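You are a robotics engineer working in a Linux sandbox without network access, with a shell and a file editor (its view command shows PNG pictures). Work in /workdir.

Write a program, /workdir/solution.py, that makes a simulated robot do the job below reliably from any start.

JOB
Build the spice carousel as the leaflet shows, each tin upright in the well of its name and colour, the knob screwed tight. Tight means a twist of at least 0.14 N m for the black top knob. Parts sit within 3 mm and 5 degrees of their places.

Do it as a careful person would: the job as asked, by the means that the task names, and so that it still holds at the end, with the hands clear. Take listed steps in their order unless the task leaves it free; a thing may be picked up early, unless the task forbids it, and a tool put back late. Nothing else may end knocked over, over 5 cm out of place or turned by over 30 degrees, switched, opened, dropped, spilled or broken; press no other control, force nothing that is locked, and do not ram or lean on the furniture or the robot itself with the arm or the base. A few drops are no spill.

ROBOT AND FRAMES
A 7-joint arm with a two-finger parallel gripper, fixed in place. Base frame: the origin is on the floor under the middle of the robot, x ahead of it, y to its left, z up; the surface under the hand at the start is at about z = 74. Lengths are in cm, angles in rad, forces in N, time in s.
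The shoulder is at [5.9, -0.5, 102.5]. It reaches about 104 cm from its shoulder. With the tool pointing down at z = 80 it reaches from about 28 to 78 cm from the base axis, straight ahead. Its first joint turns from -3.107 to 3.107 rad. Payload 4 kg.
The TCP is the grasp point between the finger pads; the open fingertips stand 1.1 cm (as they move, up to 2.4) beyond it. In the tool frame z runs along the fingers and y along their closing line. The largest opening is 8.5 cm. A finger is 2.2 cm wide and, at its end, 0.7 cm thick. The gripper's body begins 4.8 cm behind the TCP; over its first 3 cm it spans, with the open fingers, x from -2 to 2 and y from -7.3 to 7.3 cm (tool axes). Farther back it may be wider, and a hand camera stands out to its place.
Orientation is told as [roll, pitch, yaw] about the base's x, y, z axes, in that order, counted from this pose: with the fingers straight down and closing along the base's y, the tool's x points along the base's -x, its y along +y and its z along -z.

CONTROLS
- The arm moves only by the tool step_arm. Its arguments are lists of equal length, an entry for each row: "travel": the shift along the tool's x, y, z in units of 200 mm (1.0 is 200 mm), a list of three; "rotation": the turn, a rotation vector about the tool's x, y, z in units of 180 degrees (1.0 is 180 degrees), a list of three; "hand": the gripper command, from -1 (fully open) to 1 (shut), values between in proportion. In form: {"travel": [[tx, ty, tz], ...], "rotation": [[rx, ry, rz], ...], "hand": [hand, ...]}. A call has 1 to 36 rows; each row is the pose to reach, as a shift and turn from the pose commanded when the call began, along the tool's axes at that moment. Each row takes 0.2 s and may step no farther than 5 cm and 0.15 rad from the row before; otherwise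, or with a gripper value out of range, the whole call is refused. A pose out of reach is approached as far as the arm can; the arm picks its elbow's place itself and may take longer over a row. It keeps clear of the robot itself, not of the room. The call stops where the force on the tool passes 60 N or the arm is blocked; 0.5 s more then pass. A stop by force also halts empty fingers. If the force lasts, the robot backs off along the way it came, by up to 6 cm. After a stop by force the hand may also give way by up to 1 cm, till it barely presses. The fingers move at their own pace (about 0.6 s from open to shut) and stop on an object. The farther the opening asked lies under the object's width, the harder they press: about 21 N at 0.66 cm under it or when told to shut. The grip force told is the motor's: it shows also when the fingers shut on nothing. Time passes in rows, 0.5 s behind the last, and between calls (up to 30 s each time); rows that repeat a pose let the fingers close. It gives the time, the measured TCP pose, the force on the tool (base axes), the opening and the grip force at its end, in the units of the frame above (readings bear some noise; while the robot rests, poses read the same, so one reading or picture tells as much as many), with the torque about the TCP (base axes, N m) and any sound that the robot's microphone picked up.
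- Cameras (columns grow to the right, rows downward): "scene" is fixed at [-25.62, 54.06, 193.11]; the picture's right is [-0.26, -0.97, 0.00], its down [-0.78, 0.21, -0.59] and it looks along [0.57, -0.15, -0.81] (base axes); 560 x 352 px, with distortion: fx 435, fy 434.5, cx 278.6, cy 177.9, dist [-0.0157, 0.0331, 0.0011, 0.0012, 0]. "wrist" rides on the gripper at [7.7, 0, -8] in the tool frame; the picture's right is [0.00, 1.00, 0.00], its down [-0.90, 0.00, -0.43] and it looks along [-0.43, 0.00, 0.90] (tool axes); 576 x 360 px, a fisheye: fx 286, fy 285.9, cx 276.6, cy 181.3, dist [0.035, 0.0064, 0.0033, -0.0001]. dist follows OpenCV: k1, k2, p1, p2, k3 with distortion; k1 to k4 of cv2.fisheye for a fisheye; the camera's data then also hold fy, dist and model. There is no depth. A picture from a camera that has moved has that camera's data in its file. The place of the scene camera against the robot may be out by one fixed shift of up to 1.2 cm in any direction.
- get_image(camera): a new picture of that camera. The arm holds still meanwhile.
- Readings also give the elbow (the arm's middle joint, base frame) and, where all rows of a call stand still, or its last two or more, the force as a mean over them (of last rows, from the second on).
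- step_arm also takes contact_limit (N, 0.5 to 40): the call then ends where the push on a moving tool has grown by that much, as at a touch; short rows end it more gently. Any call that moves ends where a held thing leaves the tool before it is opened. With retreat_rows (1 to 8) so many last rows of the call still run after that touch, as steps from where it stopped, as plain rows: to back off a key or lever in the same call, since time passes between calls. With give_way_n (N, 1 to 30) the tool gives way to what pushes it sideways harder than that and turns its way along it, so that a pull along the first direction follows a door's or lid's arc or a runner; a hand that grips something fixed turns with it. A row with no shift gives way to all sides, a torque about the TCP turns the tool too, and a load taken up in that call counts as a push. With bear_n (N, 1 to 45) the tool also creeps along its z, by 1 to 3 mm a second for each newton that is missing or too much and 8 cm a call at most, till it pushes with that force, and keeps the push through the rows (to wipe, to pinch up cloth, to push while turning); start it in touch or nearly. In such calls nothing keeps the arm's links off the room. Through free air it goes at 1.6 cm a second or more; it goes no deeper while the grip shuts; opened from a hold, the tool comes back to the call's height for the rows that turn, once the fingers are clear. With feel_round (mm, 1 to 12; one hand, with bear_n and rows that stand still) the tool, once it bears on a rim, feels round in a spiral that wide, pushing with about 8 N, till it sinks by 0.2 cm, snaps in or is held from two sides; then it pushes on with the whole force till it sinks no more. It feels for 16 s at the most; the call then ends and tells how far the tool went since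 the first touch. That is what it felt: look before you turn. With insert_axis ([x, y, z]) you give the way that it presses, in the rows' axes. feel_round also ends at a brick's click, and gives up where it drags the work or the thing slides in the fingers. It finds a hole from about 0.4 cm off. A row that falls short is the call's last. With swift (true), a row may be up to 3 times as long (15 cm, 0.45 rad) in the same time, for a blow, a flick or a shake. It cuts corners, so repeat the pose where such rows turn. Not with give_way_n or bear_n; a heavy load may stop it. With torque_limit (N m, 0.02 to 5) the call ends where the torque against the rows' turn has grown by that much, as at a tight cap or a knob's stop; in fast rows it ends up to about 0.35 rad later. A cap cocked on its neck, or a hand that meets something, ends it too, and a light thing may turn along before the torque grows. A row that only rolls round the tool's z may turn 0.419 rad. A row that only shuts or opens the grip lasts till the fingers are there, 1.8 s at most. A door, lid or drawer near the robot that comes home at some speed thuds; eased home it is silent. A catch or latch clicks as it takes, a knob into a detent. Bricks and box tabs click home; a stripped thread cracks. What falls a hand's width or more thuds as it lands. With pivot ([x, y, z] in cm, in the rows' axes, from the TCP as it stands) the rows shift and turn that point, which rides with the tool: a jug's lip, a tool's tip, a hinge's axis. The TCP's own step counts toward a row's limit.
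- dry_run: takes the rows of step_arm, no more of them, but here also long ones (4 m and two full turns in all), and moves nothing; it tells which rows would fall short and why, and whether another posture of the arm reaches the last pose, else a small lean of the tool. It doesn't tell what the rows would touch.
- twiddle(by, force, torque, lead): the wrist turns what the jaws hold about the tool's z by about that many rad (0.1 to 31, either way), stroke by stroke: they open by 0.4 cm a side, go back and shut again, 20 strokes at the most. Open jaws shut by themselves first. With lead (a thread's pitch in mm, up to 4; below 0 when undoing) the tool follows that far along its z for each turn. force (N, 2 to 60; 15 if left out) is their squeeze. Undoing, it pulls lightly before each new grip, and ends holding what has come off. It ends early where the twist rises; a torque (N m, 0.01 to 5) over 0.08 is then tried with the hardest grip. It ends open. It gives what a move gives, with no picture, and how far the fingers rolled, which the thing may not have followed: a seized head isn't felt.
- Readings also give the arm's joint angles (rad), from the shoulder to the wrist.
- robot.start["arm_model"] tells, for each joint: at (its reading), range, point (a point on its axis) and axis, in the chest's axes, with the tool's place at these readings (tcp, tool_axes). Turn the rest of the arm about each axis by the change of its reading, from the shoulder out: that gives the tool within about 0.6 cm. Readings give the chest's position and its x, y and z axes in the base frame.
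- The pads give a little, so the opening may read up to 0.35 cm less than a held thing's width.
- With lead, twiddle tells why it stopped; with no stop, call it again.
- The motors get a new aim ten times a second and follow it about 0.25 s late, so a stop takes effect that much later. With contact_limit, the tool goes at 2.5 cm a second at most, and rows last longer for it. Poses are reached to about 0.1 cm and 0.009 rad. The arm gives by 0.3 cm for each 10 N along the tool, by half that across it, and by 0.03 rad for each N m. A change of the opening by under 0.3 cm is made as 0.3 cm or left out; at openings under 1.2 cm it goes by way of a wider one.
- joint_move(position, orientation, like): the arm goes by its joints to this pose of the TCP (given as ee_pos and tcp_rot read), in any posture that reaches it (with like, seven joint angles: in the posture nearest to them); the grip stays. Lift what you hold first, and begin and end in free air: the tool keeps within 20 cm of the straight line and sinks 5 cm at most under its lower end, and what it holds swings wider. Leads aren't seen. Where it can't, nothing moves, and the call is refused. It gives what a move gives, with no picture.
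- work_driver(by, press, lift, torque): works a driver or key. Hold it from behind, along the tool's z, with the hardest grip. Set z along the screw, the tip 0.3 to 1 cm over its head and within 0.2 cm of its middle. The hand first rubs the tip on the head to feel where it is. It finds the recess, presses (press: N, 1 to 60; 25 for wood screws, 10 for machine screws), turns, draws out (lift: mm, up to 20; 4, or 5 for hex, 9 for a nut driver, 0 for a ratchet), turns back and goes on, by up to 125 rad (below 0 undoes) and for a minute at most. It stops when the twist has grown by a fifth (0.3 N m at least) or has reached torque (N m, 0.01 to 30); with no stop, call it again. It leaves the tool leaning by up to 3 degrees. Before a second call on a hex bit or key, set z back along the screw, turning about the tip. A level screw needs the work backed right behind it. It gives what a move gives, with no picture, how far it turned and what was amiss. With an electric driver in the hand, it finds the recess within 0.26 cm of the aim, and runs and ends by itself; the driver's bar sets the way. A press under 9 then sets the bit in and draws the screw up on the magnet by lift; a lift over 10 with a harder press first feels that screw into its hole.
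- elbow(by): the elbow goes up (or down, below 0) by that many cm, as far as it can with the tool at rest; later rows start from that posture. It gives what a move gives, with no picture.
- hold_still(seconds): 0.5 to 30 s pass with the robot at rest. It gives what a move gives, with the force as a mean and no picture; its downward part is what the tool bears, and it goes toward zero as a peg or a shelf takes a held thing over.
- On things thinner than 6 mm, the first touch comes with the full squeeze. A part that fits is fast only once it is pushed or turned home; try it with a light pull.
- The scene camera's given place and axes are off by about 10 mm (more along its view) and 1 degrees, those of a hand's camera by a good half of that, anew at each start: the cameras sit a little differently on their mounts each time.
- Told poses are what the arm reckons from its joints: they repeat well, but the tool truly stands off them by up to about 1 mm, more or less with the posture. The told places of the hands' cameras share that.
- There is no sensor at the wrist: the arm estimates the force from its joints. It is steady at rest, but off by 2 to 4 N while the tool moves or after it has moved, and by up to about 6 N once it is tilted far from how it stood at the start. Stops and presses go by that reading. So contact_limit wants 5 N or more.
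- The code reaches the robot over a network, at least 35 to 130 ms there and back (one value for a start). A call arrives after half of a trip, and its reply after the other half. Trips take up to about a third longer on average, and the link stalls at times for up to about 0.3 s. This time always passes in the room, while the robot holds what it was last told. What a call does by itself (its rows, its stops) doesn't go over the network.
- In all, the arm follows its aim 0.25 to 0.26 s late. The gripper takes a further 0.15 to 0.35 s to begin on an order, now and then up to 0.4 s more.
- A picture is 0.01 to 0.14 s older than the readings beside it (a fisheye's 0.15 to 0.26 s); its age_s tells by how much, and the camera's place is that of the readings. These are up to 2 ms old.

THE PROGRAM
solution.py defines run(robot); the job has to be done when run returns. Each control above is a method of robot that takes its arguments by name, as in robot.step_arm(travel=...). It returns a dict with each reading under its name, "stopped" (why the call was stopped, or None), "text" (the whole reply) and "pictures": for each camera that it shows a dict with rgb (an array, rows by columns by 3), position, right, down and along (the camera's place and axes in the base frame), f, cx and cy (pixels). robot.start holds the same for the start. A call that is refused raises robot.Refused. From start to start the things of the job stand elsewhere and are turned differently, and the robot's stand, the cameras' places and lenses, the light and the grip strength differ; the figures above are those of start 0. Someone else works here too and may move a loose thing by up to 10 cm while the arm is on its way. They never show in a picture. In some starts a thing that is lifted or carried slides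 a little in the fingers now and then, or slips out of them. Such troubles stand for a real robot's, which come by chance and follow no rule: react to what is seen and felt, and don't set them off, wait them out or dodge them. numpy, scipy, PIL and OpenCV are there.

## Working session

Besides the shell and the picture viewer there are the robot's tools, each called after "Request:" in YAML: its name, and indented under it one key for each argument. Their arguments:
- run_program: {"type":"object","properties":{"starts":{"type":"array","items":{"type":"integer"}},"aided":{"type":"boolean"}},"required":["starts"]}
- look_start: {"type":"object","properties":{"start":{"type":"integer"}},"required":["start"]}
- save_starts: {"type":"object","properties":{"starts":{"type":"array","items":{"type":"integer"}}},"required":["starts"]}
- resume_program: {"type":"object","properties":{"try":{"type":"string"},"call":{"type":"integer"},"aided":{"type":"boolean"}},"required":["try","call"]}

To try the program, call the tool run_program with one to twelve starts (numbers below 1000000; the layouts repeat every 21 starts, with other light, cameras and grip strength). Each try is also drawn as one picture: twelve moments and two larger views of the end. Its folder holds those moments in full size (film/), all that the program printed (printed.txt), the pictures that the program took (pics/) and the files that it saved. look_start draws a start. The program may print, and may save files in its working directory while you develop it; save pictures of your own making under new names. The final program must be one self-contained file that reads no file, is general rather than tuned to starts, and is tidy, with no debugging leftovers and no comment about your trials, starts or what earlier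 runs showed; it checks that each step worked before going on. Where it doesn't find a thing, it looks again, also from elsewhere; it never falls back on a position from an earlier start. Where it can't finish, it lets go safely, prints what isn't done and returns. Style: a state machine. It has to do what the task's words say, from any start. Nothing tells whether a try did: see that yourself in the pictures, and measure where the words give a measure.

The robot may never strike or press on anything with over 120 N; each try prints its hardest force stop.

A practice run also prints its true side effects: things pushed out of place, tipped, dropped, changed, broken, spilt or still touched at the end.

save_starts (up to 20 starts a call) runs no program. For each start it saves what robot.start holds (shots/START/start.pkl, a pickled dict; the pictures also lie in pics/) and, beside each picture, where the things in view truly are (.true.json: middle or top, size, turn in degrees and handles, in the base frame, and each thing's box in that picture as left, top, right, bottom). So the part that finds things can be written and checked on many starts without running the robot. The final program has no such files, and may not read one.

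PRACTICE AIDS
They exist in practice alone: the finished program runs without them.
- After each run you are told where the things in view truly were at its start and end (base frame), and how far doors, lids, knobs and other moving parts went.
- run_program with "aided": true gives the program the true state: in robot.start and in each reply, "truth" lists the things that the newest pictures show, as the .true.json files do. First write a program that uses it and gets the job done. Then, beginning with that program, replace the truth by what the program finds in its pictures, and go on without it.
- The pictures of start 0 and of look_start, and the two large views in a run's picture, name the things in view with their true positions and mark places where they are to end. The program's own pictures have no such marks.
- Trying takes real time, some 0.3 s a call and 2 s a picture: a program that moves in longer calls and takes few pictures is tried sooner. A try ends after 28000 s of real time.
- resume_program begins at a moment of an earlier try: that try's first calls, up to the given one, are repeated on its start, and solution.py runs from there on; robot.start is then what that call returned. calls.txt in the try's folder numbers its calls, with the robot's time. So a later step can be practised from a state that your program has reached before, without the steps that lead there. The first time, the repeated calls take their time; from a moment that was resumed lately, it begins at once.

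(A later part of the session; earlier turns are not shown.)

```bash
cd /workdir && cat src/f_plan.py dev/build.py dev/brief.py
```

```text
# ---------------------------------------------------------------- planning moves

HOVER = 8.0             # the hand comes down on a part from this height, and lifts it as far
PLAY, SLACK = 1.4, 0.8  # by which the jaws open wider than the part to take it, and to let it go
BODY_RADIUS, BODY_START, WRIST_RADIUS = 3.8, 10.2, 5.0
BOX_MARGINS = np.array([0.0, 0.0, 0.2, 0.2, 0.2, 0.2, 0.2, 0.2, 0.3, 0.4, 0.4, 0.6])
AMPLE, SCANT = 0.35, 0.1        # room beyond those margins
CARRYING_TILT = 0.3
JOINT_LEVERS = np.array([50, 40, 20, 30, 15, 15, 8])    # about how far the hand goes for each rad

# Leans of the hand against a part, the best first: to reach far, to reach round something there,
# to let the post pass by the palm, to stand a fallen part up, and to lay it down another way.
REACHING = np.radians([0, 10, 20, 30, 40, 50, 60])
STRETCHING = np.radians([50, 60, 65, 70])
THREADING = np.radians([0, 30, 35, 50, 55, -35, -40])
RIGHTING = np.radians([60, 50, 70, 40, 20])
LAYING = np.radians([90, 110, 130, 140, 150])


@dataclass
class Hold:
    """How a part sits in the hand: its base and its axes, both in tool axes."""
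    base: np.ndarray
    axes: np.ndarray

    @classmethod
    def touching(cls, shape, lean, height, behind, aside=0.0):
        """The pads touch at a height on the part, so far behind their ends and off their middle."""
        axes = hand_axes(0, lean).T
        contact = np.array([aside, 0.0, fingertip(2 * shape.radius) - behind])
        return cls(contact - height * axes[:, 2], axes)

    @classmethod
    def standing(cls, shape, lean):
        """The part's axis passes through the pads, on their middle line where that can be."""
        s, c = abs(np.sin(lean)), np.cos(lean)
        rise = shape.contact - shape.tips
        behind = max((rise - PAD_HALF_WIDTH * s) / c, 0.35 if s < 0.7 else 0.7)
        aside = ((rise - behind * c) / s - PAD_HALF_WIDTH) * np.sign(lean) if lean else 0.0
        return cls.touching(shape, lean, shape.contact, behind, aside)

    @classmethod
    def ferrying(cls, shape):
        """The holds that serve to move a standing part about; the last take it by its very top."""
        top = replace(shape, tips=max(shape.tips, shape.height - 1.3),
                      contact=max(shape.contact, shape.height - 0.5))
        return ([cls.standing(shape, lean) for lean in REACHING]
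                + [cls.standing(top, lean) for lean in STRETCHING])

    @classmethod
    def fallen(cls, shape, lean):
        return cls.touching(shape, lean, 0.72 * shape.height, 0.45 * shape.radius)

    def hand_on(self, part, rise=0.0):
        """The pose of the hand that holds the part like this, or of one that is so much higher."""
        axes = part.axes @ self.axes.T
        return part.place - axes @ self.base + rise * UP, axes

    def held(self, part, position, axes):
        """The part as it is in a hand at this pose."""
        return replace(part, place=position + axes @ self.base, axes=axes @ self.axes)


@dataclass
class Way:
    """How the hand comes straight down on a place, from a posture rise above it."""
    axes: np.ndarray
    above: np.ndarray
    rise: float
    room: float
    mishaps: int        # how often there was trouble with the hand about like this

    @property
    def merit(self):
        strain = abs(self.above[4]) + abs(self.above[6]) + 4 * max(0.6 - abs(self.above[5]), 0)
        return min(self.room, 0.8) + 0.2 * min(self.room, 2.0) - 0.08 * strain - 0.3 * self.mishaps


@dataclass
class Errand:
    """A plan to take a part and to leave it as target shows: fitted, or on the bench."""
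    part: Part
    target: Part
    hold: Hold
    take: Way
    leave: Way


class Pilot:
    """Chooses poses and paths that keep the arm clear of the things on the bench."""

    def __init__(self, arm, bench):
        self.arm, self.bench = arm, bench
        self.mishaps = []       # poses of the hand in which there was trouble

    def room(self, q, opening, points, pose=None):
        """The least distance from hand and forearm to the points and to the bench top."""
        position, axes, elbow = self.arm.pose_at(q)
        position, axes = pose or (position, axes)
        body, wrist = (position - back * axes[:, 2] for back in (BODY_START, self.arm.hand_length))
        boxes, upward = hand_boxes(opening), axes[2] * [1, -np.sign(axes[2, 1]), 1]
        heights = position[2] + (boxes * upward).min(1).sum(1) - TABLE - BOX_MARGINS
        rooms = [3 * heights[:2].min(), heights[2:].min(), body[2] - TABLE - BODY_RADIUS,
                 wrist[2] - TABLE - WRIST_RADIUS,
                 off_segment(points, wrist + 6 * axes[:, 2], wrist).min() - WRIST_RADIUS - 0.5,
                 off_segment(points, wrist, elbow).min() - WRIST_RADIUS - 1.5]
        local = (points - position) @ axes
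        local[:, 1] = np.abs(local[:, 1])
        local = local[(np.abs(local - [2, 0, -11]) < [11, 11, 17]).all(1)]
        off_body = np.hypot(np.maximum(np.hypot(local[:, 0], local[:, 1]) - BODY_RADIUS, 0),
                            np.maximum(local[:, 2] + BODY_START, 0)) - 0.3
        outside = np.maximum(np.maximum(boxes[:, 0] - local[:, None], local[:, None] - boxes[:, 1]), 0)
        off_boxes = np.linalg.norm(outside, axis=2) - BOX_MARGINS
        return min(*rooms, off_body.min(initial=3), off_boxes.min(initial=3))

    # ---- errands

    def ways(self, part, hold, least):
        """The ways to take or leave the part where it is, with so much room and a view of it."""
        rise, opening = HOVER, 2 * part.shape.radius + (SLACK if part.fitted else PLAY)
        if part.fitted:
            rise = 7.2 if part.kind == "tin" else POST_TOP + 2.0 - part.place[2]
        points, ways = self.bench.solid(without=part.name), []
        for yaw in np.radians(np.arange(-180, 180, 7.5 if least > SCANT else 2.5)):
            position, axes = hold.hand_on(replace(part, axes=part.axes @ about_z(yaw)))
            if axes[2, 2] > -0.3 or abs(axes[2, 1]) > 0.4:
                continue
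            eye = position + axes @ CAMERA_PLACE
            if not part.fitted and off_segment(points, eye, part.middle + UP).min() < 0.9:
                continue
            for side in (1, -1) if axes[2, 2] > -0.999 else (1,):
                line = [self.arm.posture(position + z * UP, axes, side) for z in (0, rise / 2, rise)]
                if any(q is None for q in line) or np.abs(np.diff(line, axis=0)).max() > 0.55:
                    continue
                room = self.room(line[0], opening, points, (position, axes))
                if room > least and all(self.room(q, opening, points) > least for q in line[1:]):
                    mishaps = sum(apart(position, at) < 3 and axes[:, 0] @ turned[:, 0] > 0.7
                                  for at, turned in self.mishaps)
                    ways.append(Way(axes, line[-1], rise, room, mishaps))
        return ways

    def errands(self, part, targets, holds, least):
        """Plans to take the part with one of these holds and to leave it as one of the targets."""
        for hold in holds:
            takes = self.ways(part, hold, least)
            for target in targets if takes else ():
                pairs = sorted(product(takes, self.ways(target, hold, least)), key=lambda pair: (
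                    0.05 * np.abs(pair[0].above - pair[1].above).sum() - pair[0].merit - pair[1].merit))
                for take, leave in pairs[:3] + pairs[3::len(pairs) // 5 + 1]:
                    grip = replace(hold, axes=take.axes.T @ part.axes)
                    if self.route(take.above, leave.above, 2 * part.shape.radius, (part, grip)):
                        yield Errand(part, replace(target, axes=leave.axes @ grip.axes), grip, take, leave)

    def free_places(self, part):
        """The part as it would stand at open places within easy reach, the best first."""
        bench = self.bench
        cells = bench.plan.xy[::4, ::4][bench.margins[::4, ::4] > part.width + 4]
        rated = [(bench.free_radius(xy, part.name) - part.width, xy) for xy in cells
                 if 36 < apart(xy, self.arm.shoulder) < 68 and apart(xy, part.place) > 3]
        rated.sort(key=lambda r: 0.05 * apart(r[1], part.place) - min(r[0], 6))
        places = []
        for gap, xy in rated:
            if gap > 1.5 and all(apart(xy, other) > 5 for other in places):
                places.append(at_height(xy, TABLE))
        return [Part(part.name, place) for place in places[:12]]

    def fitting_errands(self, part, least):
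        """Plans to fit the part, or else to bring it a step nearer to that."""
        shape, goal = part.shape, self.bench.goal(part)
        leans = {"tin": REACHING[:4], "knob": REACHING[:1]}.get(part.kind, THREADING)
        holds = [Hold.standing(shape, lean) for lean in leans]
        if part.upright:
            yield from self.errands(part, [goal], holds, least)
        final = next((hold for hold in holds if self.ways(goal, hold, least)), None)
        places = [place for place in self.free_places(part) if final and self.ways(place, final, AMPLE)]
        if part.upright:
            yield from self.errands(part, places, Hold.ferrying(shape), least)
        else:
            righting = [Hold.fallen(shape, lean) for lean in RIGHTING]
            yield from self.errands(part, places, righting, least)
            lying = [Part.lying(part.name, *place.place[:2], angle)
                     for place in places[:4] for angle in np.arange(8) * np.pi / 4]
            lying = [target for target in lying if self.ways(target, righting[0], AMPLE)]
            yield from self.errands(part, lying, [Hold.fallen(shape, a) for a in LAYING], least)

    def clearing_errands(self, part, least):
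        """Plans to move a neighbour away from the part, the nearest first."""
        def gap(other):
            return part.distance(at_height(other.middle, part.middle[2])) - other.width

        for other in sorted(self.bench.known(without=part.name), key=gap):
            if other.upright and not other.fitted and gap(other) < 8:
                places = [place for place in self.free_places(other) if gap(place) > 8]
                yield from self.errands(other, places, Hold.ferrying(other.shape), least)

    def errand(self, parts):
        """The simplest roomy plan for the first of these parts that has one, or None."""
        return next((errand for plans in (self.fitting_errands, self.clearing_errands)
                     for part in parts for least in (AMPLE, SCANT)
                     for errand in plans(part, least)), None)

    # ---- paths

    def viewpoint(self, target, height, turn=0.0):
        """A posture from which the camera sees a place from as nearly straight above as can be."""
        azimuth = min(self.arm.azimuth(target), LEFTMOST - 0.05)
        target = self.arm.shoulder + apart(target, self.arm.shoulder) * heading(azimuth)
        for back in sorted(np.arange(-30, 61, 3), key=abs):
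            slant = np.arctan2(back, height) * np.cos(turn)
            axes = hand_axes(azimuth + turn, CAMERA_TILT + slant - (0.3 if turn else 0.1))
            eye = at_height(target, TABLE + height) - back * heading(azimuth)
            position = eye - axes @ CAMERA_PLACE
            q = self.arm.posture(position, axes)
            if q is not None and abs(q[4]) < 2 and apart(position, self.arm.shoulder) > 28:
                return q
        raise Trouble("no view of a place on the bench")

    def raised(self, q, height):
        """The posture with the TCP at this height or more, the hand turned alike where it can be."""
        position, axes, _ = self.arm.pose_at(q)
        if position[2] > height - 1:
            return q
        for inward in (0, 3, 6, 10):
            point = at_height(position, height) - inward * heading(self.arm.azimuth(position))
            lifted = self.arm.posture(point, axes, np.sign(q[5]))
            if lifted is not None and np.abs(lifted - q).max() < 1:
                return lifted
        return q - np.eye(7)[1] * (height - position[2]) / apart(position, self.arm.shoulder)

    def clearance(self, q, opening, points, load):
        """The room that arm and load leave in a posture; none if the load is tilted much."""
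        position, axes, _ = self.arm.pose_at(q)
        room = min(self.room(q, opening, points), position[2] - TABLE - 4)
        if not load:
            return room
        part, hold = load
        held = hold.held(part, position, axes)
        if part.upright and held.axes[2, 2] < np.cos(CARRYING_TILT):
            return -9.0
        return min(room, held.distance(points).min(), held.lowest - TABLE)

    def route(self, start, end, opening, load=None, wanted=2.0):
        """The postures of the lowest path that leaves the room wanted, or None."""
        points, verdicts = self.bench.solid(without=load and load[0].name), {}
        ends = [(self.arm.pose_at(q)[0], max(self.clearance(q, opening, points, load), 0.2))
                for q in (start, end)]

        def roomy(q):
            position = self.arm.pose_at(q)[0]
            needed = min(wanted, *(room + 0.1 * np.linalg.norm(position - at) for at, room in ends))
            return self.clearance(q, opening, points, load) > max(needed - 0.3, 0.05)

        def clear(a, b):
            if (*a, *b) not in verdicts:
                shares = np.linspace(0, 1, int(np.abs(b - a) @ JOINT_LEVERS / 2) + 2)[1:]
                verdicts[(*a, *b)] = all(roomy(a + (b - a) * share)
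                                         for first in range(5) for share in shares[first::5])
            return verdicts[(*a, *b)]

        for height in np.arange(min(at[2] for at, _ in ends), TABLE + 55, 3.0):
            first, last = self.raised(start, height), self.raised(end, height)
            for path in ([start, last, end], [start, first, end], [start, first, last, end]):
                legs = [(a, b) for a, b in zip(path, path[1:]) if a is not b]
                if all(clear(*leg) for leg in legs):
                    return [b for _, b in legs]
        return None

    def travel(self, q, pose=None, load=None):
        """Goes to a posture through free air; load is the part in the hand, with its hold."""
        leg = self.arm.joints, q, self.arm.opening, load
        path = self.route(*leg) or self.route(*leg, wanted=0.6)
        if not path:
            raise Trouble("no free path")
        for via in path:
            if self.arm.swing(via, pose if via is q else None):
                raise Trouble(f"stopped on the way: {self.arm.reading['stopped']}")

"""build.py final | dev [hook.py] [--resume RUN CALL]"""
import sys,glob,pickle,zlib,base64
src=''.join(open(f).read() for f in sorted(glob.glob('/workdir/src/*.py')))
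a=sys.argv[1:]
if a[0]=='dev':
    src=src.replace('state = state()\n','state = self.step(state)\n')
    src+=open('/workdir/dev/spy.py').read()
    if '--resume' in a:
        i=a.index('--resume'); st=pickle.load(open(f'/workdir/runs/{a[i+1]}/meta.pkl','rb'))['states'][int(a[i+2])]
        print('resume in state',st[1]); src+='\n_RESUME=%r\n'%base64.b64encode(zlib.compress(pickle.dumps(st))).decode(); a=a[:i]
    for h in a[1:]: src+='\n'+open(h).read()
else: src=''.join(l for l in src.splitlines(True) if not l.rstrip().endswith('# DEV'))
open('/workdir/solution.py','w').write(src); compile(src,'solution.py','exec')
"""brief.py RUN... : the troubles of runs with their context, and the weakest checks"""
import sys,re,glob
for run in sys.argv[1:]:
    L=open(f'/workdir/runs/{run}/log.txt').read().split('\n')
    st=''; out=[]; weak=[]
    for l in L:
        if l.startswith('=='): st=l[3:]
        if l.startswith(('Trouble','CRASH','Not done')): out.append('   '+st[:52]+' -> '+l.strip().replace('; the commanded pose is now the measured one','')[:130])
        if l.startswith('  felt') and float(l.split()[1])>.3: out.append('   '+st[:52]+l)
        if l.startswith('  survey') and '[]' not in l[:12]: out.append('   '+l[:200])
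        m=re.match(r'  (sight|hold|carousel).*\[(.*)\] (\d+) (\d+)',l)
        if m and int(m[4])>=40 and 0.2<int(m[3])/int(m[4])<0.47: weak.append(st.split(' after ')[1].split()[0]+' '+l.strip()[:22].split('[')[0]+f'{m[3]}/{m[4]}')
        if m and m[1]=='hold':
            v=[float(x) for x in m[2].split()]
            if abs(v[1])>0.4 or abs(v[2])>0.15: weak.append(st.split(' after ')[1].split()[0]+l[1:])
    print(run,[l for l in L if l.startswith('Done in')],'ferries',sum('== set_down' in l for l in L),[l.strip() for l in L if 'knob left' in l or l.startswith('  caught')])
    for o in out: print(o)
    if weak: print('   weak:','; '.join(weak))
```

```bash
cd /workdir && cp -r src /tmp/src_v5 && python3 dev/build.py dev
```

```text
(no output)
```

Request:
run_program:
  starts: [216,222,223,224,225,226,227,228,229,230,301,302]
  aided: true

```text
start 216: the program ran to its end; ended at 1073 s after 543 calls; force stops 0; side effects: none; picture: runs/031_start216/film.png
truly, at the start (base frame, cm): carousel foot middle [50.8, 29.0, 84.3], turned -44.0 degrees; chilli tin middle [76.2, -0.4, 76.7], turned 55.0 degrees; turmeric tin middle [34.8, 68.0, 76.7], turned -146.0 degrees; fennel tin middle [58.7, 0.0, 76.7], turned 69.0 degrees; nutmeg tin middle [22.3, 55.9, 76.7], turned -73.0 degrees; mace tin middle [19.7, 48.1, 76.7], turned -46.0 degrees; caraway tin middle [52.6, 9.9, 76.7], turned -26.0 degrees; pale wooden turntable middle [42.5, 49.0, 75.8], turned -43.0 degrees; white bearing ring middle [36.1, 21.2, 74.5], turned -103.0 degrees; sumac tin middle [30.6, 61.2, 76.7], turned 175.0 degrees; ginger tin middle [95.8, 15.6, 76.7], turned -64.0 degrees; cardamom tin middle [27.7, 40.9, 76.7], turned -144.0 degrees; garlic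 tin middle [69.8, -8.5, 76.7], turned 45.0 degrees; nigella tin middle [81.2, 12.7, 76.7], turned 79.0 degrees; mustard tin middle [20.9, 33.5, 76.7], turned -14.0 degrees; dark wooden turntable middle [66.8, 18.5, 75.8], turned -44.0 degrees
truly, at the end (base frame, cm): carousel foot middle [50.8, 29.0, 84.3], turned -44.0 degrees; turmeric tin middle [47.2, 24.5, 80.8], turned 154.0 degrees; fennel tin middle [52.9, 23.6, 80.8], turned 144.0 degrees; nutmeg tin middle [56.6, 28.1, 80.9], turned 168.0 degrees; mace tin middle [54.5, 33.5, 80.8], turned -106.0 degrees; pale wooden turntable middle [50.9, 29.0, 79.3], turned -99.0 degrees; sumac tin middle [47.2, 24.6, 91.2], turned 78.0 degrees; ginger tin middle [52.9, 23.6, 91.2], turned 33.0 degrees; cardamom tin middle [56.5, 28.1, 91.2], turned 111.0 degrees; garlic tin middle [54.4, 33.5, 91.2], turned 68.0 degrees; nigella tin middle [48.7, 34.3, 91.2], turned 109.0 degrees; mustard tin middle [45.1, 29.9, 91.2], turned -46.0 degrees; dark wooden turntable middle [50.8, 29.0, 89.7], turned -39.0 degrees; brass collar middle [50.8, 29.0, 92.5], turned 25.0 degrees; black top knob middle [50.8, 29.0, 95.3], turned -56.0 degrees
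Done: the carousel is built.
Done in 1225 s, 543 calls, fitted 19

start 222: the program ran to its end; ended at 1140 s after 617 calls; force stops 0; side effects: none; picture: runs/031_start222/film.png
truly, at the start (base frame, cm): carousel foot middle [54.3, -2.8, 84.3], turned -96.0 degrees; chilli tin middle [38.6, -14.1, 76.7], turned -144.0 degrees; turmeric tin middle [51.9, 50.2, 76.7], turned -67.0 degrees; fennel tin middle [56.8, -38.5, 76.7], turned 30.0 degrees; nutmeg tin middle [76.6, 30.5, 76.7], turned 146.0 degrees; mace tin middle [49.1, 42.4, 76.7], turned 24.0 degrees; caraway tin middle [48.9, -41.7, 76.7], turned 83.0 degrees; pale wooden turntable middle [52.5, 17.1, 75.8], turned -90.0 degrees; white bearing ring middle [36.1, 25.2, 74.5], turned 56.0 degrees; sumac tin middle [67.6, 35.7, 76.7], turned -175.0 degrees; ginger tin middle [73.2, -40.1, 76.7], turned -140.0 degrees; cardamom tin middle [44.1, 34.1, 76.7], turned -92.0 degrees; garlic tin middle [64.1, -46.8, 76.7], turned 101.0 degrees; nigella tin middle [36.3, -43.5, 76.7], turned -87.0 degrees; mustard tin middle [37.4, 39.6, 76.7], turned 46.0 degrees; dark wooden turntable middle [52.1, -22.8, 75.8], turned -92.0 degrees
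truly, at the end (base frame, cm): carousel foot middle [54.0, -2.9, 84.3], turned -96.0 degrees; chilli tin middle [48.9, -0.1, 80.8], turned -93.0 degrees; turmeric tin middle [49.0, -5.9, 80.8], turned -121.0 degrees; fennel tin middle [54.0, -8.7, 80.8], turned 77.0 degrees; nutmeg tin middle [59.1, -5.8, 80.8], turned -131.0 degrees; pale wooden turntable middle [54.0, -2.9, 79.3], turned -120.0 degrees; sumac tin middle [48.6, -5.0, 91.2], turned 87.0 degrees; ginger tin middle [53.1, -8.6, 91.2], turned -132.0 degrees; cardamom tin middle [58.5, -6.5, 91.2], turned 158.0 degrees; garlic tin middle [59.3, -0.7, 91.2], turned 132.0 degrees; nigella tin middle [54.8, 2.8, 91.2], turned 11.0 degrees; mustard tin middle [49.5, 0.7, 91.2], turned -7.0 degrees; dark wooden turntable middle [54.0, -2.9, 89.7], turned -68.0 degrees; long steel spacer middle [54.0, -2.9, 84.0], turned 37.0 degrees; brass collar middle [53.9, -2.9, 92.5], turned 60.0 degrees; black top knob middle [54.0, -2.9, 95.3], turned 46.0 degrees
Trouble in carry: stopped on the way: the held thing left the tool; the commanded pose is now the measured one.
Trouble in grasp: stopped in lifting: stopped in row 6: the held thing left the tool; the commanded pose is now the measured one.
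Done: the carousel is built.
Done in 1372 s, 615 calls, fitted 19

start 223: the program ran to its end; ended at 1105 s after 560 calls; force stops 0; side effects: none; picture: runs/031_start223/film.png
truly, at the start (base frame, cm): carousel foot middle [54.7, 21.9, 84.3], turned -42.0 degrees; chilli tin middle [45.7, 7.0, 76.7], turned 11.0 degrees; turmeric tin middle [25.5, 30.8, 76.7], turned -129.0 degrees; fennel tin middle [76.1, -18.9, 76.7], turned -139.0 degrees; nutmeg tin middle [6.3, 47.1, 76.7], turned -141.0 degrees; mace tin middle [17.8, 53.0, 76.7], turned -135.0 degrees; caraway tin middle [79.8, -13.3, 76.7], turned 8.0 degrees; pale wooden turntable middle [36.9, 39.2, 75.8], turned -45.0 degrees; white bearing ring middle [28.0, 23.4, 74.5], turned 21.0 degrees; sumac tin middle [40.4, 58.0, 76.7], turned 53.0 degrees; ginger tin middle [67.2, -8.1, 76.7], turned -154.0 degrees; cardamom tin middle [23.8, 44.5, 76.7], turned 18.0 degrees; garlic tin middle [61.1, -14.0, 76.7], turned -28.0 degrees; nigella tin middle [53.7, -3.9, 76.7], turned 92.0 degrees; mustard tin middle [11.2, 41.4, 76.7], turned 7.0 degrees; dark wooden turntable middle [72.2, 8.5, 75.8], turned -125.0 degrees
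truly, at the end (base frame, cm): carousel foot middle [54.7, 21.9, 84.3], turned -42.0 degrees; chilli tin middle [49.4, 19.8, 80.8], turned 78.0 degrees; turmeric tin middle [53.8, 16.2, 80.8], turned -145.0 degrees; mace tin middle [55.6, 27.6, 80.8], turned -172.0 degrees; caraway tin middle [50.2, 25.5, 80.8], turned -7.0 degrees; pale wooden turntable middle [54.7, 21.9, 79.3], turned -68.0 degrees; sumac tin middle [49.6, 24.4, 91.2], turned 52.0 degrees; ginger tin middle [50.0, 18.7, 91.2], turned -145.0 degrees; cardamom tin middle [55.2, 16.2, 91.2], turned 2.0 degrees; garlic tin middle [59.9, 19.5, 91.2], turned -66.0 degrees; nigella tin middle [59.6, 25.2, 91.2], turned 105.0 degrees; mustard tin middle [54.3, 27.8, 91.2], turned -19.0 degrees; dark wooden turntable middle [54.8, 21.9, 89.7], turned -116.0 degrees; brass collar middle [54.7, 21.9, 92.5], turned 179.0 degrees; black top knob middle [54.7, 21.9, 95.3], turned -69.0 degrees
Trouble in grasp: stopped in lifting: stopped in row 5: the held thing left the tool; the commanded pose is now the measured one.
Done: the carousel is built.
Done in 1370 s, 560 calls, fitted 19

start 224: the program ran to its end; ended at 1084 s after 513 calls; force stops 0; side effects: none; picture: runs/031_start224/film.png
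truly, at the start (base frame, cm): carousel foot middle [53.9, 15.8, 84.3], turned -56.0 degrees; chilli tin middle [72.8, -17.8, 76.7], turned 132.0 degrees; turmeric tin middle [15.3, 33.5, 76.7], turned 137.0 degrees; fennel tin middle [58.0, -9.6, 76.7], turned 149.0 degrees; nutmeg tin middle [41.6, 56.0, 76.7], turned 101.0 degrees; mace tin middle [34.7, 16.0, 76.7], turned 30.0 degrees; caraway tin middle [75.4, -24.1, 76.7], turned 150.0 degrees; pale wooden turntable middle [43.8, 33.9, 75.8], turned -45.0 degrees; white bearing ring middle [19.0, 40.8, 74.5], turned 97.0 degrees; sumac tin middle [21.9, 48.3, 76.7], turned 159.0 degrees; ginger tin middle [85.7, -13.0, 76.7], turned -163.0 degrees; cardamom tin middle [28.6, 27.5, 76.7], turned -62.0 degrees; garlic tin middle [52.2, -4.1, 76.7], turned 97.0 degrees; nigella tin middle [57.6, -0.4, 76.7], turned 133.0 degrees; mustard tin middle [35.7, 49.2, 76.7], turned 159.0 degrees; dark wooden turntable middle [73.7, 1.8, 75.8], turned -49.0 degrees
truly, at the end (base frame, cm): carousel foot middle [53.9, 15.7, 84.3], turned -56.0 degrees; chilli tin middle [48.1, 15.0, 80.9], turned -146.0 degrees; turmeric tin middle [51.6, 10.4, 80.8], turned 99.0 degrees; fennel tin middle [57.4, 11.1, 80.8], turned -107.0 degrees; nutmeg tin middle [59.7, 16.4, 80.8], turned 18.0 degrees; pale wooden turntable middle [53.9, 15.7, 79.3], turned -83.0 degrees; sumac tin middle [49.8, 11.8, 91.2], turned 58.0 degrees; ginger tin middle [55.3, 10.3, 91.2], turned -145.0 degrees; cardamom tin middle [59.4, 14.3, 91.2], turned -164.0 degrees; garlic tin middle [58.0, 19.9, 91.2], turned 115.0 degrees; nigella tin middle [52.5, 21.4, 91.2], turned 151.0 degrees; mustard tin middle [48.4, 17.4, 91.2], turned 115.0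 degrees; dark wooden turntable middle [53.9, 15.8, 89.7], turned -46.0 degrees; brass collar middle [53.9, 15.8, 92.5], turned -116.0 degrees; black top knob middle [53.9, 15.7, 95.3], turned -11.0 degrees
Done: the carousel is built.
Done in 1306 s, 513 calls, fitted 19

start 225: the program ran to its end; ended at 1056 s after 544 calls; force stops 0; side effects: none; picture: runs/031_start225/film.png
truly, at the start (base frame, cm): carousel foot middle [64.1, 20.9, 84.3], turned 176.0 degrees; chilli tin middle [53.6, -0.8, 76.7], turned 39.0 degrees; turmeric tin middle [57.2, 41.9, 76.7], turned 6.0 degrees; fennel tin middle [53.8, -9.1, 76.7], turned 169.0 degrees; nutmeg tin middle [50.6, 52.0, 76.7], turned 60.0 degrees; mace tin middle [62.5, 61.5, 76.7], turned 106.0 degrees; caraway tin middle [44.4, -12.9, 76.7], turned 130.0 degrees; pale wooden turntable middle [71.3, 40.8, 75.8], turned -92.0 degrees; white bearing ring middle [48.5, 22.9, 74.5], turned 48.0 degrees; sumac tin middle [47.3, 63.3, 76.7], turned -139.0 degrees; ginger tin middle [60.2, -23.1, 76.7], turned -126.0 degrees; cardamom tin middle [75.0, 59.8, 76.7], turned -99.0 degrees; garlic tin middle [68.6, -25.5, 76.7], turned -140.0 degrees; nigella tin middle [53.1, -21.6, 76.7], turned -136.0 degrees; mustard tin middle [56.8, 73.4, 76.7], turned -23.0 degrees; dark wooden turntable middle [71.8, 1.5, 75.8], turned 176.0 degrees
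truly, at the end (base frame, cm): carousel foot middle [63.9, 20.9, 84.3], turned 176.0 degrees; turmeric tin middle [58.3, 19.3, 80.8], turned -47.0 degrees; fennel tin middle [62.5, 15.2, 80.8], turned -139.0 degrees; nutmeg tin middle [68.1, 16.8, 80.8], turned 113.0 degrees; pale wooden turntable middle [64.0, 20.9, 79.3], turned -135.0 degrees; sumac tin middle [62.7, 26.5, 91.2], turned -177.0 degrees; ginger tin middle [58.4, 22.6, 91.2], turned -156.0 degrees; cardamom tin middle [59.7, 17.0, 91.2], turned 139.0 degrees; garlic tin middle [65.1, 15.3, 91.2], turned -106.0 degrees; nigella tin middle [69.4, 19.1, 91.2], turned -158.0 degrees; mustard tin middle [68.2, 24.8, 91.2], turned -144.0 degrees; dark wooden turntable middle [64.0, 20.9, 89.7], turned -168.0 degrees; brass collar middle [63.9, 20.9, 92.5], turned 138.0 degrees; black top knob middle [63.9, 20.9, 95.3], turned 35.0 degrees
Done: the carousel is built.
Done in 1262 s, 544 calls, fitted 19

start 226: the program ran to its end; ended at 1065 s after 562 calls; force stops 0; side effects: none; picture: runs/031_start226/film.png
truly, at the start (base frame, cm): carousel foot middle [55.7, 40.2, 84.3], turned -37.0 degrees; chilli tin middle [53.9, 7.8, 76.7], turned 64.0 degrees; turmeric tin middle [39.2, 76.6, 76.7], turned -76.0 degrees; fennel tin middle [75.0, -8.2, 76.7], turned -24.0 degrees; nutmeg tin middle [31.1, 35.3, 76.7], turned -166.0 degrees; mace tin middle [18.7, 55.8, 76.7], turned 4.0 degrees; caraway tin middle [81.0, 11.6, 76.7], turned 132.0 degrees; pale wooden turntable middle [40.3, 53.4, 75.8], turned 139.0 degrees; white bearing ring middle [38.0, 26.1, 74.5], turned -19.0 degrees; sumac tin middle [28.2, 67.4, 76.7], turned -15.0 degrees; ginger tin middle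 [68.8, -1.5, 76.7], turned 179.0 degrees; cardamom tin middle [18.2, 45.3, 76.7], turned -112.0 degrees; garlic tin middle [64.0, 7.1, 76.7], turned 114.0 degrees; nigella tin middle [57.8, 16.2, 76.7], turned 128.0 degrees; mustard tin middle [9.1, 64.5, 76.7], turned -108.0 degrees; dark wooden turntable middle [73.2, 23.4, 75.8], turned -130.0 degrees
truly, at the end (base frame, cm): carousel foot middle [55.7, 40.2, 84.3], turned -38.0 degrees; chilli tin middle [60.3, 43.7, 80.8], turned 150.0 degrees; turmeric tin middle [55.1, 46.0, 80.8], turned 148.0 degrees; fennel tin middle [50.4, 42.4, 80.8], turned -69.0 degrees; nutmeg tin middle [51.2, 36.7, 80.8], turned 150.0 degrees; mace tin middle [56.5, 34.5, 80.8], turned -12.0 degrees; caraway tin middle [61.1, 38.0, 80.8], turned -125.0 degrees; pale wooden turntable middle [55.8, 40.2, 79.3], turned 128.0 degrees; sumac tin middle [50.8, 43.2, 91.2], turned -37.0 degrees; ginger tin middle [50.8, 37.4, 91.2], turned -174.0 degrees; cardamom tin middle [55.7, 34.5, 91.2], turned -136.0 degrees; garlic tin middle [60.7, 37.3, 91.2], turned 156.0 degrees; nigella tin middle [60.8, 43.0, 91.2], turned 105.0 degrees; mustard tin middle [55.8, 46.0, 91.2], turned -139.0 degrees; dark wooden turntable middle [55.8, 40.2, 89.7], turned -121.0 degrees; long steel spacer middle [55.8, 40.2, 84.0], turned -120.0 degrees
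Trouble in carry: stopped on the way: the held thing left the tool; the commanded pose is now the measured one.
Done: the carousel is built.
Done in 1270 s, 562 calls, fitted 19

start 227: the program ran to its end; ended at 1041 s after 533 calls; force stops 0; side effects: none; picture: runs/031_start227/film.png
truly, at the start (base frame, cm): carousel foot middle [56.7, 31.6, 84.3], turned -42.0 degrees; chilli tin middle [65.0, 2.5, 76.7], turned -145.0 degrees; turmeric tin middle [13.9, 55.1, 76.7], turned -84.0 degrees; fennel tin middle [55.8, 5.1, 76.7], turned -64.0 degrees; nutmeg tin middle [20.4, 67.0, 76.7], turned 90.0 degrees; mace tin middle [18.6, 45.0, 76.7], turned -173.0 degrees; caraway tin middle [69.5, -2.7, 76.7], turned -160.0 degrees; pale wooden turntable middle [38.6, 43.5, 75.8], turned -56.0 degrees; white bearing ring middle [34.5, 27.8, 74.5], turned -133.0 degrees; sumac tin middle [27.0, 30.1, 76.7], turned -41.0 degrees; ginger tin middle [100.0, 13.9, 76.7], turned 27.0 degrees; cardamom tin middle [20.0, 32.4, 76.7], turned 25.0 degrees; garlic tin middle [49.3, 10.5, 76.7], turned 151.0 degrees; nigella tin middle [82.9, -9.4, 76.7], turned 172.0 degrees; mustard tin middle [30.5, 57.8, 76.7], turned -144.0 degrees; dark wooden turntable middle [71.3, 15.5, 75.8], turned -45.0 degrees
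truly, at the end (base frame, cm): carousel foot middle [56.7, 31.6, 84.3], turned -45.0 degrees; chilli tin middle [51.3, 33.9, 80.8], turned -109.0 degrees; turmeric tin middle [52.1, 28.3, 80.8], turned -162.0 degrees; fennel tin middle [57.4, 25.9, 80.8], turned -7.0 degrees; nutmeg tin middle [62.1, 29.4, 80.8], turned 133.0 degrees; pale wooden turntable middle [56.7, 31.7, 79.3], turned -113.0 degrees; sumac tin middle [53.0, 27.2, 91.2], turned -125.0 degrees; ginger tin middle [58.6, 26.3, 91.2], turned 85.0 degrees; cardamom tin middle [62.3, 30.7, 91.2], turned -59.0 degrees; garlic tin middle [60.4, 36.1, 91.2], turned 157.0 degrees; nigella tin middle [54.7, 37.1, 91.2], turned -146.0 degrees; mustard tin middle [51.0, 32.7, 91.2], turned 175.0 degrees; dark wooden turntable middle [56.7, 31.6, 89.7], turned -40.0 degrees; long steel spacer middle [56.6, 31.7, 84.0], turned 8.0 degrees; brass collar middle [56.6, 31.7, 92.5], turned 96.0 degrees; black top knob middle [56.7, 31.6, 95.3], turned 122.0 degrees
Done: the carousel is built.
Done in 1244 s, 533 calls, fitted 19

start 228: the program ran to its end; ended at 816 s after 528 calls; force stops 0; side effects: none; picture: runs/031_start228/film.png
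truly, at the start (base frame, cm): carousel foot middle [68.0, 23.2, 84.3], turned -50.0 degrees; chilli tin middle [80.4, -20.1, 76.7], turned -173.0 degrees; turmeric tin middle [37.2, 50.7, 76.7], turned -168.0 degrees; fennel tin middle [59.2, 12.4, 76.7], turned -72.0 degrees; nutmeg tin middle [43.7, 31.0, 76.7], turned -30.0 degrees; mace tin middle [40.6, 41.6, 76.7], turned -160.0 degrees; caraway tin middle [88.2, -23.7, 76.7], turned 51.0 degrees; pale wooden turntable middle [55.9, 38.0, 75.8], turned -46.0 degrees; white bearing ring middle [49.9, 17.6, 74.5], turned -62.0 degrees; sumac tin middle [24.6, 46.7, 76.7], turned -118.0 degrees; ginger tin middle [91.7, -13.2, 76.7], turned 64.0 degrees; cardamom tin middle [31.5, 59.9, 76.7], turned 4.0 degrees; garlic tin middle [60.1, -1.4, 76.7], turned -157.0 degrees; nigella tin middle [74.9, -5.0, 76.7], turned 105.0 degrees; mustard tin middle [47.1, 54.9, 76.7], turned 152.0 degrees; dark wooden turntable middle [87.5, 6.2, 75.8], turned -15.0 degrees
truly, at the end (base frame, cm): carousel foot middle [72.4, 26.5, 84.3], turned -52.0 degrees; chilli tin middle [69.5, 21.6, 80.8], turned -172.0 degrees; turmeric tin middle [75.2, 21.5, 80.9], turned -160.0 degrees; fennel tin middle [59.2, 12.4, 76.7], turned -72.0 degrees; nutmeg tin middle [75.4, 31.4, 80.9], turned 8.0 degrees; mace tin middle [69.7, 31.6, 80.9], turned 162.0 degrees; caraway tin middle [66.7, 26.6, 80.8], turned 95.0 degrees; pale wooden turntable middle [72.4, 26.5, 79.3], turned -31.0 degrees; sumac tin middle [24.6, 46.7, 76.7], turned -118.0 degrees; ginger tin middle [91.7, -13.2, 76.7], turned 64.0 degrees; cardamom tin middle [31.5, 59.9, 76.7], turned 4.0 degrees; garlic tin middle [60.1, -1.4, 76.7], turned -157.0 degrees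; nigella tin middle [74.9, -5.0, 76.7], turned 105.0 degrees; mustard tin middle [47.1, 54.9, 76.7], turned 152.0 degrees; dark wooden turntable middle [87.5, 6.2, 75.8], turned -15.0 degrees; white bearing ring middle [66.2, -7.1, 74.5], turned -91.0 degrees
Trouble in peek: the carousel is not where it was.
Trouble in peek: the carousel is not where it was.
Trouble in choose: the fennel is out of sight or out of reach.
Trouble in choose: the fennel is out of sight or out of reach.
Trouble in choose: the fennel is out of sight or out of reach.
Trouble in choose: the fennel is out of sight or out of reach.
Trouble in choose: the fennel is out of sight or out of reach.
Trouble in choose: the fennel is out of sight or out of reach.
Trouble in choose: the fennel is out of sight or out of reach.
Not done: fennel, sleeve, second ring, dark, mustard, nigella, garlic, cardamom, ginger, sumac, collar, knob not fitted.
Done in 987 s, 528 calls, fitted 7

start 229: the program ran to its end; ended at 1091 s after 541 calls; force stops 0; side effects: none; picture: runs/031_start229/film.png
truly, at the start (base frame, cm): carousel foot middle [62.5, 20.0, 84.3], turned -55.0 degrees; chilli tin middle [85.8, -23.0, 76.7], turned 92.0 degrees; turmeric tin middle [25.6, 44.5, 76.7], turned -152.0 degrees; fennel tin middle [58.1, -8.1, 76.7], turned -135.0 degrees; nutmeg tin middle [20.5, 51.6, 76.7], turned -74.0 degrees; mace tin middle [53.5, 9.5, 76.7], turned 159.0 degrees; caraway tin middle [101.9, 3.1, 76.7], turned 38.0 degrees; pale wooden turntable middle [43.3, 37.8, 75.8], turned 85.0 degrees; white bearing ring middle [48.7, 13.5, 74.5], turned 42.0 degrees; sumac tin middle [28.8, 60.4, 76.7], turned -65.0 degrees; ginger tin middle [95.2, -7.4, 76.7], turned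 168.0 degrees; cardamom tin middle [20.0, 34.7, 76.7], turned 103.0 degrees; garlic tin middle [65.7, 2.8, 76.7], turned -132.0 degrees; nigella tin middle [78.6, -15.4, 76.7], turned 147.0 degrees; mustard tin middle [30.5, 25.9, 76.7], turned 3.0 degrees; dark wooden turntable middle [82.1, 8.7, 75.8], turned -27.0 degrees
truly, at the end (base frame, cm): carousel foot middle [62.4, 20.1, 84.3], turned -55.0 degrees; fennel tin middle [63.3, 25.8, 80.8], turned -86.0 degrees; nutmeg tin middle [57.8, 23.7, 80.8], turned 140.0 degrees; mace tin middle [56.9, 18.0, 80.8], turned 148.0 degrees; caraway tin middle [61.4, 14.3, 80.8], turned 79.0 degrees; pale wooden turntable middle [62.4, 20.0, 79.3], turned 51.0 degrees; sumac tin middle [61.6, 14.3, 91.2], turned -132.0 degrees; ginger tin middle [66.9, 16.5, 91.2], turned 138.0 degrees; cardamom tin middle [67.8, 22.2, 91.2], turned 21.0 degrees; garlic tin middle [63.2, 25.7, 91.2], turned -72.0 degrees; nigella tin middle [57.9, 23.6, 91.2], turned -155.0 degrees; mustard tin middle [57.1, 17.9, 91.2], turned -27.0 degrees; dark wooden turntable middle [62.5, 20.1, 89.7], turned -8.0 degrees; brass collar middle [62.4, 20.0, 92.5], turned 136.0 degrees; black top knob middle [62.4, 20.1, 95.3], turned -12.0 degrees
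Done: the carousel is built.
Done in 1271 s, 541 calls, fitted 19

start 230: the program ran to its end; ended at 1016 s after 509 calls; force stops 0; side effects: none; picture: runs/031_start230/film.png
truly, at the start (base frame, cm): carousel foot middle [52.5, 29.5, 84.3], turned -46.0 degrees; chilli tin middle [40.4, 8.2, 76.7], turned 125.0 degrees; turmeric tin middle [17.2, 35.3, 76.7], turned 18.0 degrees; fennel tin middle [69.0, -16.6, 76.7], turned -1.0 degrees; nutmeg tin middle [13.5, 59.0, 76.7], turned 22.0 degrees; mace tin middle [26.5, 58.0, 76.7], turned -176.0 degrees; caraway tin middle [69.6, -7.3, 76.7], turned 160.0 degrees; pale wooden turntable middle [34.8, 38.6, 75.8], turned -44.0 degrees; white bearing ring middle [32.2, 19.5, 74.5], turned 144.0 degrees; sumac tin middle [7.9, 38.2, 76.7], turned 142.0 degrees; ginger tin middle [55.2, 1.1, 76.7], turned 18.0 degrees; cardamom tin middle [36.7, 13.5, 76.7], turned 63.0 degrees; garlic tin middle [79.8, -13.6, 76.7], turned 154.0 degrees; nigella tin middle [78.4, -2.7, 76.7], turned -136.0 degrees; mustard tin middle [25.1, 28.9, 76.7], turned 138.0 degrees; dark wooden turntable middle [70.5, 11.7, 75.8], turned -41.0 degrees
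truly, at the end (base frame, cm): carousel foot middle [52.5, 29.5, 84.3], turned -46.0 degrees; chilli tin middle [47.4, 26.7, 80.9], turned 117.0 degrees; mace tin middle [52.6, 35.4, 80.8], turned 163.0 degrees; caraway tin middle [47.5, 32.5, 80.8], turned 168.0 degrees; pale wooden turntable middle [52.5, 29.6, 79.3], turned -61.0 degrees; sumac tin middle [50.2, 24.2, 91.2], turned 44.0 degrees; ginger tin middle [55.9, 25.0, 91.2], turned 49.0 degrees; cardamom tin middle [58.3, 30.2, 91.2], turned 19.0 degrees; garlic tin middle [54.7, 34.9, 91.2], turned -160.0 degrees; nigella tin middle [49.1, 34.2, 91.2], turned -98.0 degrees; mustard tin middle [46.8, 28.9, 91.2], turned 115.0 degrees; dark wooden turntable middle [52.5, 29.6, 89.7], turned -23.0 degrees; brass collar middle [52.5, 29.5, 92.5], turned 150.0 degrees; black top knob middle [52.5, 29.5, 95.3], turned 87.0 degrees; carousel leaflet middle [73.7, 43.7, 87.3], turned -55.0 degrees
Done: the carousel is built.
Done in 1266 s, 509 calls, fitted 19

start 301: the program ran to its end; ended at 493 s after 385 calls; force stops 0; side effects: none; picture: runs/031_start301/film.png
truly, at the start (base frame, cm): carousel foot middle [53.4, 22.3, 84.3], turned -45.0 degrees; chilli tin middle [43.3, -0.1, 76.7], turned 110.0 degrees; turmeric tin middle [29.8, 18.8, 76.7], turned -144.0 degrees; fennel tin middle [68.7, -16.7, 76.7], turned 152.0 degrees; nutmeg tin middle [11.9, 46.8, 76.7], turned -171.0 degrees; mace tin middle [24.8, 24.2, 76.7], turned 22.0 degrees; caraway tin middle [50.9, -4.3, 76.7], turned -154.0 degrees; pale wooden turntable middle [39.2, 37.5, 75.8], turned -124.0 degrees; white bearing ring middle [18.5, 27.9, 74.5], turned -122.0 degrees; sumac tin middle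 [19.8, 42.6, 76.7], turned -133.0 degrees; ginger tin middle [80.4, -11.0, 76.7], turned 121.0 degrees; cardamom tin middle [38.9, 58.4, 76.7], turned 37.0 degrees; garlic tin middle [75.6, -26.4, 76.7], turned -159.0 degrees; nigella tin middle [57.1, -1.3, 76.7], turned 146.0 degrees; mustard tin middle [19.7, 53.4, 76.7], turned -75.0 degrees; dark wooden turntable middle [71.3, 9.3, 75.8], turned 115.0 degrees
truly, at the end (base frame, cm): carousel foot middle [55.7, 5.2, 84.3], turned -5.0 degrees; chilli tin middle [43.3, -0.1, 76.7], turned 110.0 degrees; turmeric tin middle [29.8, 18.8, 76.7], turned -144.0 degrees; fennel tin middle [68.7, -16.7, 76.7], turned 152.0 degrees; nutmeg tin middle [11.9, 46.8, 76.7], turned -171.0 degrees; mace tin middle [24.8, 24.2, 76.7], turned 22.0 degrees; caraway tin middle [50.9, -4.3, 76.7], turned -154.0 degrees; pale wooden turntable middle [55.8, 5.3, 79.3], turned -114.0 degrees; white bearing ring middle [18.5, 27.9, 74.5], turned -122.0 degrees; sumac tin middle [19.8, 42.6, 76.7], turned -133.0 degrees; ginger tin middle [80.4, -11.0, 76.7], turned 121.0 degrees; cardamom tin middle [38.9, 58.4, 76.7], turned 37.0 degrees; garlic tin middle [75.6, -26.4, 76.7], turned -159.0 degrees; nigella tin middle [59.2, -6.6, 76.0], turned -166.0 degrees; mustard tin middle [19.7, 53.4, 76.7], turned -75.0 degrees; dark wooden turntable middle [71.9, 9.0, 75.8], turned 120.0 degrees
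Trouble in grasp: the hand met something on the way down.
Trouble in survey: the carousel is not in sight.
Trouble in survey: the carousel is not in sight.
Trouble in survey: the carousel is not in sight.
Trouble in survey: the carousel is not in sight.
Trouble in survey: the carousel is not in sight.
Trouble in survey: the carousel is not in sight.
Trouble in survey: the carousel is not in sight.
Not done: caraway, mace, nutmeg, fennel, turmeric, chilli, sleeve, second ring, dark, mustard, nigella, garlic, cardamom, ginger, sumac, collar, knob not fitted.
Done in 625 s, 385 calls, fitted 2

start 302: the program ran to its end; ended at 1206 s after 630 calls; force stops 0; side effects: none; picture: runs/031_start302/film.png
truly, at the start (base frame, cm): carousel foot middle [51.9, 35.1, 84.3], turned 130.0 degrees; chilli tin middle [81.7, 15.7, 76.7], turned -64.0 degrees; turmeric tin middle [2.5, 56.3, 76.7], turned 14.0 degrees; fennel tin middle [82.5, 1.4, 76.7], turned -150.0 degrees; nutmeg tin middle [26.4, 39.0, 76.7], turned -116.0 degrees; mace tin middle [24.0, 30.4, 76.7], turned 40.0 degrees; caraway tin middle [66.7, -14.6, 76.7], turned 96.0 degrees; pale wooden turntable middle [36.8, 48.1, 75.8], turned -45.0 degrees; white bearing ring middle [13.2, 46.6, 74.5], turned 101.0 degrees; sumac tin middle [20.7, 54.8, 76.7], turned 83.0 degrees; ginger tin middle [65.4, 0.4, 76.7], turned -179.0 degrees; cardamom tin middle [12.9, 70.2, 76.7], turned 166.0 degrees; garlic tin middle [76.1, -5.8, 76.7], turned 43.0 degrees; nigella tin middle [90.1, 24.0, 76.7], turned -26.0 degrees; mustard tin middle [35.3, 72.0, 76.7], turned 63.0 degrees; dark wooden turntable middle [65.0, 21.0, 75.8], turned -43.0 degrees
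truly, at the end (base frame, cm): carousel foot middle [51.8, 34.8, 84.3], turned 130.0 degrees; chilli tin middle [47.5, 31.0, 80.8], turned 45.0 degrees; turmeric tin middle [53.0, 29.1, 80.9], turned -49.0 degrees; nutmeg tin middle [56.3, 38.7, 80.8], turned -169.0 degrees; mace tin middle [50.6, 40.6, 80.8], turned 46.0 degrees; caraway tin middle [46.4, 36.7, 80.8], turned 117.0 degrees; pale wooden turntable middle [51.8, 34.9, 79.3], turned -48.0 degrees; sumac tin middle [49.0, 29.9, 91.2], turned -14.0 degrees; ginger tin middle [54.7, 29.9, 91.2], turned -149.0 degrees; cardamom tin middle [57.6, 34.9, 91.2], turned 48.0 degrees; garlic tin middle [54.6, 39.9, 91.2], turned 132.0 degrees; nigella tin middle [48.9, 39.9, 91.2], turned 96.0 degrees; mustard tin middle [46.0, 35.0, 91.2], turned 44.0 degrees; dark wooden turntable middle [51.8, 34.9, 89.7], turned -30.0 degrees; long steel spacer middle [51.8, 34.9, 84.0], turned -15.0 degrees; brass collar middle [51.8, 34.9, 92.5], turned 73.0 degrees
Trouble in grasp: the mustard is not where it should be.
Trouble in grasp: stopped in lifting: stopped in row 7: the held thing left the tool; the commanded pose is now the measured one.
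Done: the carousel is built.
Done in 1450 s, 630 calls, fitted 19
```

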